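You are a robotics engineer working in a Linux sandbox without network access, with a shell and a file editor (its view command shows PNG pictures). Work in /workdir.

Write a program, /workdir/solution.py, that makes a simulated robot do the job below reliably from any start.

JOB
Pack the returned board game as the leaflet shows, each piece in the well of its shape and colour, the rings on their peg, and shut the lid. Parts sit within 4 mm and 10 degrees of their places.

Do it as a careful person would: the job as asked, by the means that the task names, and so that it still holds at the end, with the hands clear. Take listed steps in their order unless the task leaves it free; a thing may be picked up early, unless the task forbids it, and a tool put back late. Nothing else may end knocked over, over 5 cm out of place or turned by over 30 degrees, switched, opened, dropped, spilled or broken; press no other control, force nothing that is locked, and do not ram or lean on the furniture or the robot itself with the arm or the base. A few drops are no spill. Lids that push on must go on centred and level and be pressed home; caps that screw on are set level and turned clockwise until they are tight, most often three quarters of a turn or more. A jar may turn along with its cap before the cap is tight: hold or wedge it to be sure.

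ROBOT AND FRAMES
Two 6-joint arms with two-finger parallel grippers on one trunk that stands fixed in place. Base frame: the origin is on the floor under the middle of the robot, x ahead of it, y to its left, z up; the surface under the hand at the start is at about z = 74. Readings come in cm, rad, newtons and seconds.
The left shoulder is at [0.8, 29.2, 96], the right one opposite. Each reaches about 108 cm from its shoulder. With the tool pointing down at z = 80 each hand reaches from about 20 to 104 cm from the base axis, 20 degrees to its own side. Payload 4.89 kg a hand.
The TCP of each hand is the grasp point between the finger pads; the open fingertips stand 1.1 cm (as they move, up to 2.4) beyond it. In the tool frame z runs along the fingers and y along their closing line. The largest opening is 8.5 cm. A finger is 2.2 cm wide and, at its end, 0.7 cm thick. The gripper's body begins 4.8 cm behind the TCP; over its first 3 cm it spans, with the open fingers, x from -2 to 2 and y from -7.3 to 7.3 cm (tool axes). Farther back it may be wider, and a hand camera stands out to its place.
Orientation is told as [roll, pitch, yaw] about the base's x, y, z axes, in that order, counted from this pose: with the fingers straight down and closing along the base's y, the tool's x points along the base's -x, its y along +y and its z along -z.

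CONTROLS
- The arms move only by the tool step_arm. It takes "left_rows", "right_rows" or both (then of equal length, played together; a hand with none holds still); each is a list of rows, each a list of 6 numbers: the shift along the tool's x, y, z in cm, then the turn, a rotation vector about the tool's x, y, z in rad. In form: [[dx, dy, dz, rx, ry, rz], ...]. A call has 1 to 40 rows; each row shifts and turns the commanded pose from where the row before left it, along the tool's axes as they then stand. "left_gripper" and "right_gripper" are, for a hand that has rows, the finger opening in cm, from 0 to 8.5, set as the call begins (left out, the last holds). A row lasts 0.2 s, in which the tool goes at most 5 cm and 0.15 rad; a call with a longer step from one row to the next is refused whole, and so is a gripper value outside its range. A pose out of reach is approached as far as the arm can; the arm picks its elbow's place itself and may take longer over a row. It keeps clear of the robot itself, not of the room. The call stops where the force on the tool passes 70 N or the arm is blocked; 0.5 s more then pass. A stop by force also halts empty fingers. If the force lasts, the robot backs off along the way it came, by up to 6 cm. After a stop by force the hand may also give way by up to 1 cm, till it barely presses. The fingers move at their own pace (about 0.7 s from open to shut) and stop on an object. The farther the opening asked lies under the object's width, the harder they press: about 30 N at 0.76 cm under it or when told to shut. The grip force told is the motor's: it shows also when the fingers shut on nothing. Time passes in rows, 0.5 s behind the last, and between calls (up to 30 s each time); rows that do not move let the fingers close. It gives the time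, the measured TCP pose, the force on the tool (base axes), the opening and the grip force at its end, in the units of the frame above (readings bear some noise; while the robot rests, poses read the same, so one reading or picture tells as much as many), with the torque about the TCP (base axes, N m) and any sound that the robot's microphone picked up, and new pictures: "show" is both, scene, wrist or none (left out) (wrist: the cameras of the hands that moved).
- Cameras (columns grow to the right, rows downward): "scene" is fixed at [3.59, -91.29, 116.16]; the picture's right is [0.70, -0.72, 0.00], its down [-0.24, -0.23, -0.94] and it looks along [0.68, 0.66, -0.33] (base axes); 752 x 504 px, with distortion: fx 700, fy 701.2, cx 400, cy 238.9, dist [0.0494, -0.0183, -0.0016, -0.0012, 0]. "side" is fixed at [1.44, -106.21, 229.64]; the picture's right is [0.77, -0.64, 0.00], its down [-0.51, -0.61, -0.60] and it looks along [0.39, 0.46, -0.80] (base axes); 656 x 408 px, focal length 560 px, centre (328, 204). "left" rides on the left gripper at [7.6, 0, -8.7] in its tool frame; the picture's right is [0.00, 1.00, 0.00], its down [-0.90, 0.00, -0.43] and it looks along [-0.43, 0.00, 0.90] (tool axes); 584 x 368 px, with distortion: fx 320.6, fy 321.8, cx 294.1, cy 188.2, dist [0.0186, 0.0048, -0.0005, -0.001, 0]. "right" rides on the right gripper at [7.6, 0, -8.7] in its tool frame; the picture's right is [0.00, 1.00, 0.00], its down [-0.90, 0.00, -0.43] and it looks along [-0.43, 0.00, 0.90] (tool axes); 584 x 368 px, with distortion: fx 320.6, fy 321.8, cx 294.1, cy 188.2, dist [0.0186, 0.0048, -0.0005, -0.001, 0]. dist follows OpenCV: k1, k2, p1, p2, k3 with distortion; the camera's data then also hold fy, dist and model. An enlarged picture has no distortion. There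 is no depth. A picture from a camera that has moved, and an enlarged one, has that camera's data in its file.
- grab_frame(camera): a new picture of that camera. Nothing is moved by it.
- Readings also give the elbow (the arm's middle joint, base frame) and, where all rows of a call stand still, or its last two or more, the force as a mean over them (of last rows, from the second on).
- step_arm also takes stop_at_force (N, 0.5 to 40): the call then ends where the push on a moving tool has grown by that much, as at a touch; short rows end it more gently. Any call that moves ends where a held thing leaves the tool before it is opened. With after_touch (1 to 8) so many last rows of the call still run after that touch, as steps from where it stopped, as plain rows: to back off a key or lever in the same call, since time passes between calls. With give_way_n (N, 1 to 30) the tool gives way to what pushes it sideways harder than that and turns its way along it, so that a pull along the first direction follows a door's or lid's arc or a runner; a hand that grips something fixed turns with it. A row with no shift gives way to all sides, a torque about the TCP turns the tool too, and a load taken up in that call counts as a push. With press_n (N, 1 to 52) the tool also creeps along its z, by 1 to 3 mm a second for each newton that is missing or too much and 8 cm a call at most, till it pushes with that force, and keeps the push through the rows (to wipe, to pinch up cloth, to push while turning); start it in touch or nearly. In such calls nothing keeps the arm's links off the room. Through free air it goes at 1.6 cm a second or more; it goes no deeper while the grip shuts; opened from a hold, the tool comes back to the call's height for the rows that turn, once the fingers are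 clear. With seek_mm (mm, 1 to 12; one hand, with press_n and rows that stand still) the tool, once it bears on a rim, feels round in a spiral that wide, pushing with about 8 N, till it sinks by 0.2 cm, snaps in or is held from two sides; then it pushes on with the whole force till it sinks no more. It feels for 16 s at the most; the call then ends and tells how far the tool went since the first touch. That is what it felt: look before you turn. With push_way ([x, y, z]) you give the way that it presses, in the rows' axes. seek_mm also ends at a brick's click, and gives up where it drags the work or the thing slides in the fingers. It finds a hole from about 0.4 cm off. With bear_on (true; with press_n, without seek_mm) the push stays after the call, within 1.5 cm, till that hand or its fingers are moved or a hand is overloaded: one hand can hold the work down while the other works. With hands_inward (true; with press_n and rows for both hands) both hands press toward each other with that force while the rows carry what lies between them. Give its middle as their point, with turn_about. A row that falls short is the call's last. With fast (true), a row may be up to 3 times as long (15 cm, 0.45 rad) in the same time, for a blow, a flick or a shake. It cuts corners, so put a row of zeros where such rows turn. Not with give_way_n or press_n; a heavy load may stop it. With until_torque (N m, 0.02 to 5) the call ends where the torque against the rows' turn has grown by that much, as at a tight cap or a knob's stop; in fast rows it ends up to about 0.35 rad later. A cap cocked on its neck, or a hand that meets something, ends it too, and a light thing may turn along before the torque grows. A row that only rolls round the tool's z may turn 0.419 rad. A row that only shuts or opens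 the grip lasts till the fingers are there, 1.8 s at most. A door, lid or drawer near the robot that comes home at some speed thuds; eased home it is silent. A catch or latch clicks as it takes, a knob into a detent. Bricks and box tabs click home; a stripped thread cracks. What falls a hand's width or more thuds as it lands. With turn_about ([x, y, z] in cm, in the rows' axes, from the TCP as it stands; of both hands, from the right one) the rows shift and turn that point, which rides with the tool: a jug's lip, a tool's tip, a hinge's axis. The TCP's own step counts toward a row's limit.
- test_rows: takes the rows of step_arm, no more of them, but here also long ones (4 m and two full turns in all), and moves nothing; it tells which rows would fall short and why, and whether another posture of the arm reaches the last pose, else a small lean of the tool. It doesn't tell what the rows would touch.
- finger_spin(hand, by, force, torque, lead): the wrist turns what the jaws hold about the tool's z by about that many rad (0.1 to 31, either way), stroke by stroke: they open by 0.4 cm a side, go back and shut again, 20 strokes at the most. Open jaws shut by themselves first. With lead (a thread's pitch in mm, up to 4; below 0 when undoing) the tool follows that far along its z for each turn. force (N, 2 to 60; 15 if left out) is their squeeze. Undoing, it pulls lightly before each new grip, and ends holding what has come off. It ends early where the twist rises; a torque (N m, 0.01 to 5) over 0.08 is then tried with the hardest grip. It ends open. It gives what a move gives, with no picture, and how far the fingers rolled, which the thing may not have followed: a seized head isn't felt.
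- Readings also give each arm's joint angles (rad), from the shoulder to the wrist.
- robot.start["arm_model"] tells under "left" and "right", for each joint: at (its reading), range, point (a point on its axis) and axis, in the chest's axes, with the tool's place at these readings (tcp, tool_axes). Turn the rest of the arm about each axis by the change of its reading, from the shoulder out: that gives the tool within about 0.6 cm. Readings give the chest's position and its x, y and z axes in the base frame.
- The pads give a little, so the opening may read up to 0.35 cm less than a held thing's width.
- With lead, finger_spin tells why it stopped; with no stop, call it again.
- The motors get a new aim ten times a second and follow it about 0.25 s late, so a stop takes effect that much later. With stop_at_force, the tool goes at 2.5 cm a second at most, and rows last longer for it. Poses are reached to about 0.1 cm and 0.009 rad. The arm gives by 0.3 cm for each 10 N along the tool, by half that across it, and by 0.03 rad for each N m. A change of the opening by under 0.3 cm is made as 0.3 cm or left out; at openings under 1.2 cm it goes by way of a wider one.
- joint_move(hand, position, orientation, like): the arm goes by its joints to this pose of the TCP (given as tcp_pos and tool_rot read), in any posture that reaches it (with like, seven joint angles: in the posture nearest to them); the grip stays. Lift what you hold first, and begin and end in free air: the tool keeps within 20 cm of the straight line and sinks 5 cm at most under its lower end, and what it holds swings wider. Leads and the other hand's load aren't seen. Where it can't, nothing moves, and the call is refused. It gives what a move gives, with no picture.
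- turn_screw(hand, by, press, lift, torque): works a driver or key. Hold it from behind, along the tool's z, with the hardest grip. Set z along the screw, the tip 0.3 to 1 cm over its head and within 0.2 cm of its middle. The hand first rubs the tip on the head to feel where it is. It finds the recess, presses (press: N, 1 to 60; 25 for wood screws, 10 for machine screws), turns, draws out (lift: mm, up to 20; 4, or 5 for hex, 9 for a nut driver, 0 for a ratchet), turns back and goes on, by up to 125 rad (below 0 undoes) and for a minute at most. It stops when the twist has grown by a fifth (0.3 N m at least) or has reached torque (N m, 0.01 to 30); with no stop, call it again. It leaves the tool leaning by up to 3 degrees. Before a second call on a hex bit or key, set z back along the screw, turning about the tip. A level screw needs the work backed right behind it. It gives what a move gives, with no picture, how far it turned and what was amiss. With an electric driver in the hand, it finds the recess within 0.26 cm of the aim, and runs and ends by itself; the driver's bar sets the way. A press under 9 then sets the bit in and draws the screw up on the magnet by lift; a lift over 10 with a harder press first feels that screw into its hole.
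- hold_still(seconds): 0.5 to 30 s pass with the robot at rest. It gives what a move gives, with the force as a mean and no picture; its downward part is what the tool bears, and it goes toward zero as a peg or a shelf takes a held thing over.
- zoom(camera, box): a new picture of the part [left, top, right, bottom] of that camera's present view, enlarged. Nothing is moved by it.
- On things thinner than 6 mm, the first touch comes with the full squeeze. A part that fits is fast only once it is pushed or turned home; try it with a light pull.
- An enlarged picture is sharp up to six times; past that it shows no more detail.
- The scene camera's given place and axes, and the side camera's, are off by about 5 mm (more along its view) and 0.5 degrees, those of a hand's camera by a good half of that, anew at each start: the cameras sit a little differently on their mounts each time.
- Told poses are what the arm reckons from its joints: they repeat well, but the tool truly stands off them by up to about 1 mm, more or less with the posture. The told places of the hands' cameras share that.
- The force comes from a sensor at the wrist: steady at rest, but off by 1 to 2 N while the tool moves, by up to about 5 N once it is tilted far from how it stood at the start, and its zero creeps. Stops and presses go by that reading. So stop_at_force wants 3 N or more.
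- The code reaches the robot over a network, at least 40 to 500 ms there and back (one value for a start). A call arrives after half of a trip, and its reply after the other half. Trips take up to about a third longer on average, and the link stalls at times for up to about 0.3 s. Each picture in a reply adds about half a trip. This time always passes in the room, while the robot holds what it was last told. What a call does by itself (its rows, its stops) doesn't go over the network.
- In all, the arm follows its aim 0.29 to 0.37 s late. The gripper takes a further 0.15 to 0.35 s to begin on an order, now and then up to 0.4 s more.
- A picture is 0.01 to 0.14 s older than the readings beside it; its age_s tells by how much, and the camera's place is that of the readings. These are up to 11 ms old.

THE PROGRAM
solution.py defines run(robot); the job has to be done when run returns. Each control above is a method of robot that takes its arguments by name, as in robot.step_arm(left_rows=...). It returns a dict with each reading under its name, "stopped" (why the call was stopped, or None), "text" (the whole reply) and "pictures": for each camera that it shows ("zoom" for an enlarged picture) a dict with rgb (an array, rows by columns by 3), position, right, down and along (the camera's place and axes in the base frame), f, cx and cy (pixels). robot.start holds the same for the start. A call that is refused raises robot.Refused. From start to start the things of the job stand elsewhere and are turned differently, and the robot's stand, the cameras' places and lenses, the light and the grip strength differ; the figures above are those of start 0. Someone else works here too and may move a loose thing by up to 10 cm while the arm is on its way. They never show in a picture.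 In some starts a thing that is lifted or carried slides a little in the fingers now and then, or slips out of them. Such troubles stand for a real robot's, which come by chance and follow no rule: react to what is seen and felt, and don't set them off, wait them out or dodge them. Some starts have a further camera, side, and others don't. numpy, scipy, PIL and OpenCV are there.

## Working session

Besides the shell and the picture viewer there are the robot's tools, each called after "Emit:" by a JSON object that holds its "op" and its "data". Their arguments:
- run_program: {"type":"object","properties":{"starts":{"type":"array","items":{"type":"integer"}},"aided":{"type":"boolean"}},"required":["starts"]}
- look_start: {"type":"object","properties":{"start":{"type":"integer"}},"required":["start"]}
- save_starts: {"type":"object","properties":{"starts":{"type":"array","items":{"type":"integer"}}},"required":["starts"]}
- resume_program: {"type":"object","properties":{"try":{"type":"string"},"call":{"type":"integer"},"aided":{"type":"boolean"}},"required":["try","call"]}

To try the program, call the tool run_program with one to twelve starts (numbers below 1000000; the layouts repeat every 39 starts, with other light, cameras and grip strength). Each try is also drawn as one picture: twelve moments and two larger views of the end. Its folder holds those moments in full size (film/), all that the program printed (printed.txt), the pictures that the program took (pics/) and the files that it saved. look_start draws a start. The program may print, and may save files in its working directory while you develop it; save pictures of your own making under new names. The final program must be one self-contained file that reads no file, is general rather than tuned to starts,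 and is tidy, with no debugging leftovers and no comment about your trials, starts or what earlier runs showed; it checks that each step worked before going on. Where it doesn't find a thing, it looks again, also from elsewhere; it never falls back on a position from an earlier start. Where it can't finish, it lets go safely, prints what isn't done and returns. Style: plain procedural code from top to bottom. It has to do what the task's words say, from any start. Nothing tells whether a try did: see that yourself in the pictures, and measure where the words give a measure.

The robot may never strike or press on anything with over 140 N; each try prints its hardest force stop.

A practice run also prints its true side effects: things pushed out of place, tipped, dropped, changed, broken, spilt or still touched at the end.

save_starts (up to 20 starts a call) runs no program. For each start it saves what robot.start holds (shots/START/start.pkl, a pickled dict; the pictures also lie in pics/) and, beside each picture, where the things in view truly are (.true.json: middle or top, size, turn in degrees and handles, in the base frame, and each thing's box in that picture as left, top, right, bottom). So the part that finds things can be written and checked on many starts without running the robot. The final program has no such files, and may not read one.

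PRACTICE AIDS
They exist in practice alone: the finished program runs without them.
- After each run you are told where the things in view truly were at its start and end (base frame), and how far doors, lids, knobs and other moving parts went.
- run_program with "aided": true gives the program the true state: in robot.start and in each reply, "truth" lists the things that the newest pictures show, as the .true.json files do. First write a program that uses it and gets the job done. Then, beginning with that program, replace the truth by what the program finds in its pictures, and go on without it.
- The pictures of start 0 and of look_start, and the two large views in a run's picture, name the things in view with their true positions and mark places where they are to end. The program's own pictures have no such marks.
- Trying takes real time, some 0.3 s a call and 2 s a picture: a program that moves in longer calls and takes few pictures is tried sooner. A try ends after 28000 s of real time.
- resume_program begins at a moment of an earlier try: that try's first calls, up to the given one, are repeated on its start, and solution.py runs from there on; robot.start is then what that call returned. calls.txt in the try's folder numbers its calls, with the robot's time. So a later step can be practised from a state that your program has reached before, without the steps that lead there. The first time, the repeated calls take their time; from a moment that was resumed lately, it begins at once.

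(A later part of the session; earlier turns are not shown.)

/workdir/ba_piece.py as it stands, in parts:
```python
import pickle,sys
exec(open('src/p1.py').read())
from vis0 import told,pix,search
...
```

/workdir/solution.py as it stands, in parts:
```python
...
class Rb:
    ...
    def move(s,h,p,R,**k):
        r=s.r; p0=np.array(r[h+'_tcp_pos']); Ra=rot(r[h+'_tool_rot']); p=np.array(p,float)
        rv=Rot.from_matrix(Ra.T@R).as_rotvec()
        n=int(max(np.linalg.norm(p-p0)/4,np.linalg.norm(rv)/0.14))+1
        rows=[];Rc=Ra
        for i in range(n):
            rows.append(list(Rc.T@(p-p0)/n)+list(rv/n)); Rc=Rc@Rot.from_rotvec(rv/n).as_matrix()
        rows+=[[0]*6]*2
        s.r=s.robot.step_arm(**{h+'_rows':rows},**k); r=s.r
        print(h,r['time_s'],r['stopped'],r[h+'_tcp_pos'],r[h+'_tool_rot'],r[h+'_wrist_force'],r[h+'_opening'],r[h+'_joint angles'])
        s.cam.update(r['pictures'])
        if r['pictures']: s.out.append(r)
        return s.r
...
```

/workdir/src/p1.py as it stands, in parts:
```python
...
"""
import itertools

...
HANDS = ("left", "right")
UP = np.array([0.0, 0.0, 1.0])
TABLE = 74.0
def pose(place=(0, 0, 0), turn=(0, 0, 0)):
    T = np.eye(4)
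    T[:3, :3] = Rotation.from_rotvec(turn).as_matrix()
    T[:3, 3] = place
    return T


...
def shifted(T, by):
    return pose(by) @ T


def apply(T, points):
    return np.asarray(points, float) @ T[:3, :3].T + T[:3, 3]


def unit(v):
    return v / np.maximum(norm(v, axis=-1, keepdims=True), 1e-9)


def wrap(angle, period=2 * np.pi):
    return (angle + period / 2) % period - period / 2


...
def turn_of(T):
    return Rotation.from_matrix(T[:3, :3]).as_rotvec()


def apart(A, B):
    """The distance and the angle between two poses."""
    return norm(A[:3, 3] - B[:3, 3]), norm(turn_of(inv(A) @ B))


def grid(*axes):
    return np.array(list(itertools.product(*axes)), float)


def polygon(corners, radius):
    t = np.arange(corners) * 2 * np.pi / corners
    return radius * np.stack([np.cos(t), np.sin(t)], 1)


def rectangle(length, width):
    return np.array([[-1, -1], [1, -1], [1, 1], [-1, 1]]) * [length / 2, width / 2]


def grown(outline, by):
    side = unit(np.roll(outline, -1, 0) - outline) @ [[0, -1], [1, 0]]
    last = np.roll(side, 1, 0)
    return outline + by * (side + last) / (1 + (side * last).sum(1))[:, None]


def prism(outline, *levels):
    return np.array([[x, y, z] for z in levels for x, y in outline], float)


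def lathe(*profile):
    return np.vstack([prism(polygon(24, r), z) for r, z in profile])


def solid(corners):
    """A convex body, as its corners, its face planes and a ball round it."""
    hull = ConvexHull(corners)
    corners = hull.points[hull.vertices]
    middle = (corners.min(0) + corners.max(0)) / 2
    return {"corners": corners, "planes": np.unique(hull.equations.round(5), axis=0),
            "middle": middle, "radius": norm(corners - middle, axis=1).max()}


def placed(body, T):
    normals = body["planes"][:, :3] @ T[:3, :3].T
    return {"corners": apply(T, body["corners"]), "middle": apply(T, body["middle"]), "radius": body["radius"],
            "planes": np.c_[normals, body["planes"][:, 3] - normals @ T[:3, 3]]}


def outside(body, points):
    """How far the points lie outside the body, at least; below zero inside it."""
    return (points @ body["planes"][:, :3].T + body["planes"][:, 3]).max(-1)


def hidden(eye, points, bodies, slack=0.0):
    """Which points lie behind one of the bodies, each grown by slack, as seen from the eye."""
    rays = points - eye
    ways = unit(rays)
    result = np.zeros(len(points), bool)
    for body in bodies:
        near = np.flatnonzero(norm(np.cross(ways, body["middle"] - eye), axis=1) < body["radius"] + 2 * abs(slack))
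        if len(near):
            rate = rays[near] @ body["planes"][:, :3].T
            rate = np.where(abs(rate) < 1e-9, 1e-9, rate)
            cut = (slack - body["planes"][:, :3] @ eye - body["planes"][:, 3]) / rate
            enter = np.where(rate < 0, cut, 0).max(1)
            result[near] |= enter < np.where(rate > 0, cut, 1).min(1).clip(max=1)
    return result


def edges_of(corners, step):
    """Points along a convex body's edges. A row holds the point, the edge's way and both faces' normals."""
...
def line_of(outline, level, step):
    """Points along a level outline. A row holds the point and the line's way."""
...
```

```bash
cd /workdir; df -h . | tail -1; ls runs/007_start0/pics | head -12; 
python3 - <<'E'
import re
s=open('src/p1.py').read()
a=s.index('def solid(corners):'); b=s.index('def outside(')
s=s[:a]+'''def solid(corners):
    """A convex body, as its corners and its bounding planes. A big one also has planes across its edges."""
    hull = ConvexHull(corners)
    corners, planes = hull.points[hull.vertices], np.unique(hull.equations.round(5), axis=0)
    if np.ptp(corners, axis=0).max() > 20:
        ways = unit(np.delete(grid(*[(-1, 0, 1)] * 3), 13, 0))
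        planes = np.vstack([planes, np.c_[ways, -(corners @ ways.T).max(0)]])
    return {"corners": corners, "planes": planes}


def placed(body, T):
    normals = body["planes"][:, :3] @ T[:3, :3].T
    return {"corners": apply(T, body["corners"]), "planes": np.c_[normals, body["planes"][:, 3] - normals @ T[:3, 3]]}


'''+s[b:]
s=s.replace('''        near = np.flatnonzero(norm(np.cross(ways, body["middle"] - eye), axis=1) < body["radius"] + 2 * abs(slack))
''','''        middle = body["corners"].mean(0) - eye
        radius = norm(body["corners"] - eye - middle, axis=1).max() + 2 * abs(slack)
        near = np.flatnonzero(middle @ middle - (ways @ middle) ** 2 < radius ** 2)
''')
open('src/p1.py','w').write(s)
E
cat > src/p2.py <<'E'
# ---------------------------------------------------------------- the game

def shape(outline, hulls, bevel, ways, pinches, lines=()):
    """A kind of piece. It fits its well in so many ways round.

    A pinch is the bearing of the closing line in degrees, the width, the point to take it by
    and how far below that point the pads reach.
    """
    corners = np.vstack(hulls)
    return {"outline": outline, "bodies": [solid(hull) for hull in hulls], "whole": solid(corners), "bevel": bevel,
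            "edges": np.vstack([edges_of(hull, 0.3) for hull in hulls]), "lines": np.reshape(lines, (-1, 6)),
            "middle": UP * corners[:, 2].max() / 2, "ways": ways, "pinches": pinches}


PACK, DIE, ISLAND, TIMER = rectangle(6.4, 1.6), rectangle(1.9, 1.9), polygon(6, 2.1), polygon(6, 1.4)
BOAT = np.array([[-2.6, -1], [0.9, -1], [2.6, 0], [0.9, 1], [-2.6, 1]])
CABIN = rectangle(1.7, 1.2) - [1.15, 0]
SHAPES = {
    "die": shape(DIE, [prism(DIE, 0, 1.9)], 0.12, 4, [(a, 1.9, (0, 0, 1.6), 0.62) for a in (0, 90)]),
    "card pack": shape(PACK, [prism(PACK, 0, 4.3)], 0.07, 2,
                       [(90, 1.6, (x, 0, 3.4), 1.1) for x in (0, -1.8, 1.8)] + [(0, 6.4, (0, 0, 3.4), 1.1)]),
    "boat": shape(BOAT, [prism(BOAT, 0, 1.8), prism(CABIN, 1.8, 2.6)], 0.1, 1,
                  [(90, 2.0, (-0.6, 0, 1.55), 0.6), (0, 5.2, (0, 0, 1.55), 0.6)]),
    "sand timer": shape(TIMER, [prism(TIMER, 0, 0.5), prism(TIMER, 3.9, 4.4)], 0.05, 6,
                        [(a, 2.42, (0, 0, 3.9), 1.2) for a in (30, 90, 150)]),
    "ring": shape(polygon(24, 1.75), [lathe((1.76, 0), (1.76, 0.6), (1.0, 1.0))], 0, 24,
                  [(a, 3.5, (0, 0, 0.55), 0.37) for a in range(0, 180, 15)], line_of(polygon(24, 0.68), 0.82, 1)),
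    "island": shape(ISLAND, [prism(ISLAND, 0, 1.8)], 0.1, 6,
                    [(a, 3.64, (0, 0, 1.55), 0.6) for a in (30, 90, 150)], line_of(polygon(24, 1.1), 1.8, 1)),
    "beacon": shape(polygon(12, 1.2), [lathe((1.15, 0), (1.15, 1.95), (0.92, 2.85)), lathe((0.96, 3.45), (0.05, 4.2))],
                    0, 24, [(a, 2.3, (0, 0, 1.7), 0.72) for a in range(0, 180, 15)]),
}

FLOOR, RIM, WALL, PEG_TOP = 0.6, 1.4, 2.7, 4.4
PEG = np.array([11.6, 4.0])
FLEET = ("red", "blue", "green", "yellow")
PLACES = [{"kind": kind, "colour": colour, "pose": pose(place)} for kind, colour, place in (
    [("die", "white", (x, -7.2, FLOOR)) for x in (5.8, 11.5)]
    + [("card pack", colour, (x, -7.2, FLOOR)) for colour, x in (("purple", -11.0), ("teal", -2.2))]
    + [("boat", colour, (7.7 * n - 11.53, -2.2, FLOOR)) for n, colour in enumerate(FLEET)]
    + [("sand timer", "black", (6.4, 2.8, FLOOR))]
    + [("ring", "orange", (*PEG, FLOOR + n)) for n in range(3)]
    + [("island", "green", (x, 2.8, FLOOR)) for x in (-11.8, -5.2, 1.4)]
    + [("beacon", colour, (6.0 * n - 11.8, 7.6, FLOOR)) for n, colour in enumerate(FLEET)])]
WELLS = [(place["colour"], SHAPES[place["kind"]]["outline"] + place["pose"][:2, 3])
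         for place in PLACES if place["kind"] != "ring"]

OUTER, INNER = rectangle(33.2, 22.2), rectangle(32.1, 21.1)
WALLS = [solid(prism([OUTER[n - 1], OUTER[n], INNER[n], INNER[n - 1]], 0, WALL)) for n in range(4)]
POST = solid(prism(polygon(12, 0.6) + PEG, FLOOR, PEG_TOP))
TRAY = [solid(prism(OUTER, 0, FLOOR))] + [solid(prism(grown(outline, 0.45), FLOOR, RIM)) for _, outline in WELLS]

HINGE = pose((0, 11.4, WALL))
LID_TOP = 3.5
LID = prism(OUTER - [0, 11.4], 0, LID_TOP)
LID_BODIES = [solid(LID), solid(prism(rectangle(3.8, 1.4) - [0, 23.1], 0.7, 1.3))]

# The leaflet's stand and the stack of boxes, with some room round them, from the middle of the front edge.
LEAFLET = solid([[x, y, z] for x, z in ((-1.5, 0), (14, 28), (19, 28), (19, 0)) for y in (-22.5, 22.5)])
STACK = solid(prism(rectangle(28, 34) + [11.5, 0], 0, 12.5))

state = {}


def lid_pose(angle):
    return state["case"] @ HINGE @ pose(turn=(-angle, 0, 0))


def body_of(piece):
    return placed(SHAPES[piece["kind"]]["whole"], piece["pose"])


def lid_bodies():
    return [placed(body, lid_pose(state["lid"])) for body in LID_BODIES]


def case_bodies(parts):
    return [placed(body, state["case"]) for body in parts]


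def things(without=None):
    """What stands on the table, apart from the case's tray and lid."""
    return (state["scenery"] + case_bodies(WALLS + [POST])
            + [body_of(piece) for piece in state["pieces"] if piece is not without])


E
cat > src/p3.py <<'E'
# ---------------------------------------------------------------- the arms

TOOL_DOWN = np.diag([-1.0, 1.0, -1.0])
EYE = pose((7.6, 0, -8.7), (0, -0.444, 0)) @ pose(turn=(0, 0, np.pi / 2))
WIDEST = 8.5
LINK_RADII = np.repeat([6.8, 5.0], [7, 22])
BALL = unit(np.delete(grid(*[(-1, 0, 1)] * 3), 13, 0)) * 1.1


def other(hand):
    return HANDS[hand == "left"]


def side(hand):
    return 1 if hand == "left" else -1


def tip(opening):
    """How far the fingertips stand beyond the TCP."""
    return np.sqrt(5.749 ** 2 - (opening / 2 - 0.55) ** 2) - 3.3


@functools.lru_cache(None)
def gripper(opening):
    """The gripper as convex bodies in the tool's frame, and as balls (middle, radius) that cover it."""
    y, z, span = opening / 2, tip(opening), 6.1 + 0.145 * opening
    finger = [(y, z), (y + 0.7, z), (y + 1.3, z - 0.6), (y + 1.3, z - 3.9), (y, z - 3.9)]
    link = [(y, z - 3.9), (y + 1.6, z - 3.9), (y + 3.2, z - 5), (span, -5), (span, -8.5), (3.7, -10), (y, -10)]
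    hulls = [np.array([(x, way * a, b) for x in (-half, half) for a, b in profile])
             for profile, half in ((finger, 1.1), (link, 1.9)) for way in (-1, 1)]
    skins = [np.vstack([hull, edges_of(hull, step)[:, :3]]) for hull, step in zip(hulls, (0.6, 0.6, 1.5, 1.5))]
    balls = [np.c_[skin, np.full(len(skin), radius)] for skin, radius in zip(skins, (0, 0, 0.2, 0.2))]
    balls += [grid([0], [-2, 0, 2], [-7], [2.5]), grid([0], [0], [-9.5, -12.5, -15.5], [4.3]),
              grid([-4], [0], [-9.5, -11.5], [2.4]), grid([5.5, 8.2], [0], [-9.7, -11], [2.4])]
    return [solid(hull) for hull in hulls], np.vstack(balls)


def links(hand, tools):
    """For each tool pose, the middles of balls along the arm, the play left to its reach, and its bearing."""
    base = np.array([6, 42 * side(hand), 96])
    z = tools[:, :3, 2]
    wrist = tools[:, :3, 3] - 24.2 * z
    dx, dy, _ = (wrist - base).T
    bearing = np.arctan2(dy, dx) + side(hand) * np.arcsin(13.4 / np.hypot(dx, dy).clip(14))
    out = np.stack([np.cos(bearing), np.sin(bearing), 0 * bearing], 1)
    inward = side(hand) * np.cross(out, UP)
    axis = unit(np.cross(inward, z)) * side(hand)
    second = wrist - 10 * axis
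    first = second - 13.4 * inward
    reach = norm(first - base, axis=1)
    rise = np.arcsin((first - base)[:, 2] / reach) + np.arccos(((reach ** 2 + 269.6) / (85 * reach)).clip(-1, 1))
    elbow = base + 42.5 * (np.cos(rise)[:, None] * out + np.sin(rise)[:, None] * UP)
    spans = ((base + 13.8 * inward, elbow + 13.8 * inward, 7), (elbow, first, 11), (first - 2 * inward, second, 4),
             (second - 2 * axis, wrist, 4), (wrist - 2 * z, wrist + 5 * z, 3))
    roll = np.arccos((-tools[:, :3, 0] * axis).sum(1).clip(-1, 1))
    play = np.min([81 - reach, reach - 28, 20 * (2.9 - roll), 30 * (0.86 - abs((z * inward).sum(1))),
                   30 * (-z[:, 2] - 0.45)], 0)
    return np.concatenate([np.linspace(a, b, n, axis=1) for a, b, n in spans], 1), play, bearing


def arm_bodies(hand, T, opening):
    middles = links(hand, T[None])[0][0]
    balls = np.split(middles[:, None] + LINK_RADII[:, None, None] * BALL, [7, 18, 22, 26])
    housing = gripper(opening)[1]
    housing = housing[housing[:, 3] > 1]
    balls.append(apply(T, housing[:, None, :3] + housing[:, None, 3:] * BALL))
    return [solid(ball.reshape(-1, 3)) for ball in balls] + [placed(body, T) for body in gripper(opening)[0]]


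def clearance(hand, tools, opening, bodies, load=()):
    """For each tool pose, the least gap (2 at most) to the table and the bodies; below zero out of reach."""
    middles, play, _ = links(hand, tools)
    gaps = np.where(play > 0, 2.0, -1.0)
    live = np.flatnonzero(play > 0)
    balls = np.vstack([gripper(opening)[1]] + [np.r_[point, 0] for point in load])
    points = balls[:, :3] @ tools[live, :3, :3].transpose(0, 2, 1) + tools[live, None, :3, 3]
    points = np.concatenate([points, middles[live]], 1)
    radii = np.r_[balls[:, 3], LINK_RADII]
    gaps[live] = (points[..., 2] - radii - TABLE).min(1).clip(max=2)
    owner, radii, points = np.repeat(live, len(radii)), np.tile(radii, len(live)), points.reshape(-1, 3).T
    for body in sorted(bodies, key=lambda body: -body["corners"][:, 2].max()):
        low, high = body["corners"].min(0) - 2, body["corners"].max(0) + 2
        keep = points[2] - radii < high[2]
        if not keep.all():
            owner, radii, points = owner[keep], radii[keep], points[:, keep]
        near = np.flatnonzero(abs(points[1] - (low + high)[1] / 2) < (high - low)[1] / 2 + radii)
        near = near[abs(points[0, near] - (low + high)[0] / 2) < (high - low)[0] / 2 + radii[near]]
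        np.minimum.at(gaps, owner[near], outside(body, points[:, near].T) - radii[near])
    return gaps


def tools_at(stances):
    """Tool poses from stances. A stance is the place, the lean about x and y, and the yaw."""
    stances = np.atleast_2d(stances)
    turns = Rotation.from_rotvec(stances[:, 3:] * [1, 1, 0]) * Rotation.from_rotvec(stances[:, 3:] * UP)
    tools = np.tile(np.eye(4), (len(stances), 1, 1))
    tools[:, :3, :3], tools[:, :3, 3] = turns.as_matrix() @ TOOL_DOWN, stances[:, :3]
    return tools


def stances_of(hand, tools):
    """The stances of tool poses, with the yaw counted the way round that the wrist can go."""
    z = tools[:, :3, 2]
    leans = unit(np.cross(z, UP)) * np.arccos(-z[:, 2:].clip(-1, 1))
    flat = Rotation.from_rotvec(-leans).as_matrix() @ tools[:, :3, :3] @ TOOL_DOWN
    bearing = links(hand, tools)[2]
    return np.c_[tools[:, :3, 3], leans[:, :2], bearing + wrap(np.arctan2(flat[:, 1, 0], flat[:, 0, 0]) - bearing)]


def span(a, b):
    """The length of the way between stances, with turns counted at the gripper's radius."""
    return norm((b - a) * [1, 1, 1, 25, 25, 10], axis=-1)


def home(hand):
    return tools_at([40, 52 * side(hand), 106, 0, 0, 0.4 * side(hand)])[0]


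def tool(hand):
    reading = state["reading"]
    T = pose(reading[hand + "_tcp_pos"])
    T[:3, :3] = Rotation.from_euler("xyz", reading[hand + "_tool_rot"]).as_matrix() @ TOOL_DOWN
    return T


def opening_of(hand):
    return round(float(np.clip(state["reading"][hand + "_opening"], 0, WIDEST)), 1)


def obstacles(hand, without=None):
    """All that this arm must keep off. The other arm counts as at home, unless it holds the lid."""
    mate = other(hand)
    stand = tool(mate) if state["lid holder"] == mate else home(mate)
    return things(without) + case_bodies(TRAY) + lid_bodies() + arm_bodies(mate, stand, WIDEST)


def play_rows(hand, tools, opening=None, **options):
    """Take the tool through these poses, a row each. Tells whether it went all the way."""
    if opening is not None:
        options[hand + "_gripper"] = float(np.clip(opening, 0, WIDEST))
    for first in range(0, len(tools), 40):
        poses = [tool(hand), *tools[first:first + 40]]
        steps = [inv(a) @ b for a, b in zip(poses, poses[1:])]
        options[hand + "_rows"] = [np.r_[step[:3, 3], turn_of(step)].round(5).tolist() for step in steps]
        state["reading"] = state["robot"].step_arm(**options)
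        if state["reading"]["stopped"]:
            return False
    return True


def glide(hand, goal, pace=3.5, **options):
    """A straight move that starts and ends softly; pace is the longest row."""
    a, b = stances_of(hand, np.array([tool(hand), goal]))
    rows = int(1.6 * max(norm(b[:3] - a[:3]) / pace, norm(b[3:] - a[3:]) / 0.12)) + 2
    shares = np.r_[(1 - np.cos(np.arange(1, rows + 1) * np.pi / rows)) / 2, 1]
    return play_rows(hand, tools_at(a + shares[:, None] * (b - a)), **options)


def set_fingers(hand, opening):
    play_rows(hand, [tool(hand)] * 5, opening)


def route(hand, start, goal, opening, bodies, load=()):
    """Tool poses that lead clear of the bodies to the goal, low where there is a load; None if none are found."""
    ends = np.array([start, goal])
    margin = min(0.8, clearance(hand, ends, opening, bodies, load).min() - 0.15)
    if margin < -0.9:
        return None
    nodes = stances_of(hand, ends)
    verdicts = {}
    dice = np.random.default_rng(0)
    for spread in (0, 0.4, 0.7, 1, 1.3):
        if spread:
            share = dice.choice([0, 1, 0.25, 0.5, 0.75], 150)[:, None]
            more = nodes[0] + share * (nodes[1] - nodes[0])
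            more += spread * dice.normal(size=more.shape) * [14, 14, 0, 0.25, 0.25, 0.3]
            more[:, 2] += spread * 32 * dice.random(len(more)) ** 2
            more = more[(more[:, 0] > 36) & (more[:, 2] < 118) & (more[:, 1] * side(hand) > -45)]
            nodes = np.vstack([nodes, more[clearance(hand, tools_at(more), opening, bodies, load) > 1.2][:45]])
        heights = (nodes[:, 2] - nodes[:2, 2].min()).clip(0)
        costs = span(nodes[:, None], nodes) * (1 + 0.05 * bool(len(load)) * (heights[:, None] + heights)) + 3
        for _ in range(70):
            for (i, j), free in verdicts.items():
                costs[i, j] = costs[j, i] = costs[i, j] if free else np.inf
            before = dijkstra(costs, indices=1, return_predecessors=True)[1]
            if before[0] < 0:
                break
            chain = [0]
            while chain[-1] != 1:
                chain.append(before[chain[-1]])
            for i, j in zip(chain, chain[1:]):
                if (i, j) not in verdicts:
                    way = tools_at(np.linspace(nodes[i], nodes[j], int(span(nodes[i], nodes[j]) / 1.2) + 2))
                    verdicts[i, j] = clearance(hand, way, opening, bodies, load).min() > max(margin, -0.5)
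                if not verdicts[i, j]:
                    break
            else:
                return list(tools_at(nodes[chain[1:]]))
    return None


def go(hand, goal, opening=None, load=None):
    """Go to the goal round all obstacles, with the other arm out of the way. Tells whether it got there."""
    mate = other(hand)
    if state["lid holder"] != mate and apart(tool(mate), home(mate))[0] > 2:
        travel(mate, home(mate), things() + lid_bodies() + arm_bodies(hand, tool(hand), WIDEST))
    return travel(hand, goal, obstacles(hand, load), opening, load)


def travel(hand, goal, bodies, opening=None, load=None):
    width = max(opening_of(hand), round(opening or 0, 1))
    corners = apply(inv(tool(hand)), body_of(load)["corners"]) if load else ()
    way = route(hand, tool(hand), goal, width, bodies, corners)
    return way is not None and all(glide(hand, T, opening=opening) for T in way) and apart(tool(hand), goal)[0] < 1


E
sed -i 's/^import itertools/import functools\nimport itertools/' src/p1.py
cat > dev.py <<'E'


# ---- development recorder
import pickle as _pickle, traceback as _tb, time as _time
_run = run
class _Recorder:
    def __init__(s, robot): s._r = robot; s.start = robot.start; s.Refused = robot.Refused; s.log = []
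    def __getattr__(s, name):
        f = getattr(s._r, name)
        def call(**k):
            r = f(**k); q = dict(r)
            if q.get("pictures"): q["pictures"] = {c: {a: (cv2.imencode(".png", b)[1] if a == "rgb" else b) for a, b in p.items()} for c, p in q["pictures"].items()}
            s.log.append((name, k, q)); return r
        return call
def run(robot):
    r = _Recorder(robot)
    try: _run(r)
    except Exception: _tb.print_exc(); print("CRASH", _tb.format_exc()[-600:])
    _pickle.dump((robot.start, r.log), open("log.pkl", "wb"))
E
cat > build.sh <<'E'
#!/bin/bash
# usage: build.sh [last part] ; joins the parts and the recorder
cd /workdir; cat src/p1.py src/p2.py src/p3.py "$@" dev.py > solution.py; python3 -m py_compile solution.py
E
chmod +x build.sh
cat > src/t_survey.py <<'E'
def run(robot):
    state.update(robot=robot, reading=robot.start)
    for hand in HANDS:
        glide(hand, shifted(tool(hand), UP * (112 - tool(hand)[2, 3])))
    glide("right", shifted(home("right"), 6 * UP))
    for hand in HANDS:
        s = side(hand)
        for st in ([62, 4 * s, 112, 0, 0.1, 0], [84, 46 * s, 112, 0.1 * s, 0, -0.9 * s], [60, 38 * s, 112, 0, 0.1, 0]):
            ok = glide(hand, tools_at(st)[0], show="wrist")
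            if not ok or apart(tool(hand), tools_at(st)[0])[0] > 0.6: print(hand, st, state["reading"]["stopped"], tool(hand)[:3, 3])
        glide(hand, home(hand))
E
./build.sh src/t_survey.py; python3 - <<'E'
import pickle,time
exec(open('/workdir/solution.py').read())
np.set_printoptions(precision=2,suppress=True,linewidth=200)
d=pickle.load(open('/workdir/shots/0/start.pkl','rb')); state['reading']=d
for h in HANDS:
    m,p,b=links(h,tool(h)[None]); print(m[0,[0,6,7,17,21,25]],p,b, stances_of(h,tool(h)[None]))
    c=d['pictures'][h]; print((tool(h)@EYE)[:3], c['right'],c['down'],c['along'],c['position'])
    s=side(h)
    print(links(h,tools_at(np.array([[62, 4 * s, 112, 0, 0.1, 0], [84, 46 * s, 112, 0.1 * s, 0, -0.9 * s], [60, 38 * s, 112, 0, 0.1, 0]])))[1:], links(h,home(h)[None])[1:])
print(len(gripper(3.0)[1]),[ (k,len(v['edges'])) for k,v in SHAPES.items()], tip(8.5),tip(4),tip(2))
E
```

```text
/dev/vda        252G  1.8G   80G   3% /
000_left.json
000_left.png
000_right.json
000_right.png
000_scene.json
000_scene.png
000_side.json
000_side.png
001_left.json
001_left.png
002_left.json
002_left.png
[[  0.85  29.2   96.  ]
 [ 10.02  25.51 137.33]
 [ 15.17  38.31 137.33]
 [ 51.28  23.77 132.66]
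 [ 46.27  11.34 132.66]
 [ 55.55   7.61 132.66]] [16.5] [-0.38] [[ 55.55   7.61 108.46   0.    -0.     0.  ]]
[[ -0.     0.9    0.43  47.95]
 [  1.     0.     0.     7.61]
 [ -0.     0.43  -0.9  117.16]] [-0.  1.  0.] [ 0.9  -0.    0.43] [ 0.43  0.   -0.9 ] [ 47.89   7.71 117.04]
(array([ 9.62,  3.15, 16.35]), array([-0.38,  0.19,  0.17])) (array([13.11]), array([0.67]))
[[ 11.03 -29.15  96.  ]
 [  5.35 -26.92 138.06]
 [  0.31 -39.77 138.06]
 [ 36.23 -53.84 131.1 ]
 [ 41.12 -41.36 131.1 ]
 [ 50.43 -45.01 131.13]] [16.5] [-0.37] [[ 50.48 -45.06 106.93  -0.    -0.     0.  ]]
[[ -0.     0.9    0.43  42.86]
 [  1.     0.    -0.   -45.06]
 [ -0.     0.43  -0.9  115.61]] [-0.  1. -0.] [0.9  0.   0.43] [ 0.43  0.   -0.9 ] [ 42.78 -45.09 115.55]
(array([ 9.62,  3.15, 16.35]), array([ 0.38, -0.19, -0.17])) (array([13.11]), array([-0.67]))
230 [('die', 72), ('card pack', 160), ('boat', 154), ('sand timer', 108), ('ring', 168), ('island', 112), ('beacon', 408)] 1.1001137485296901 2.2631376937839676 2.43136118212768
```

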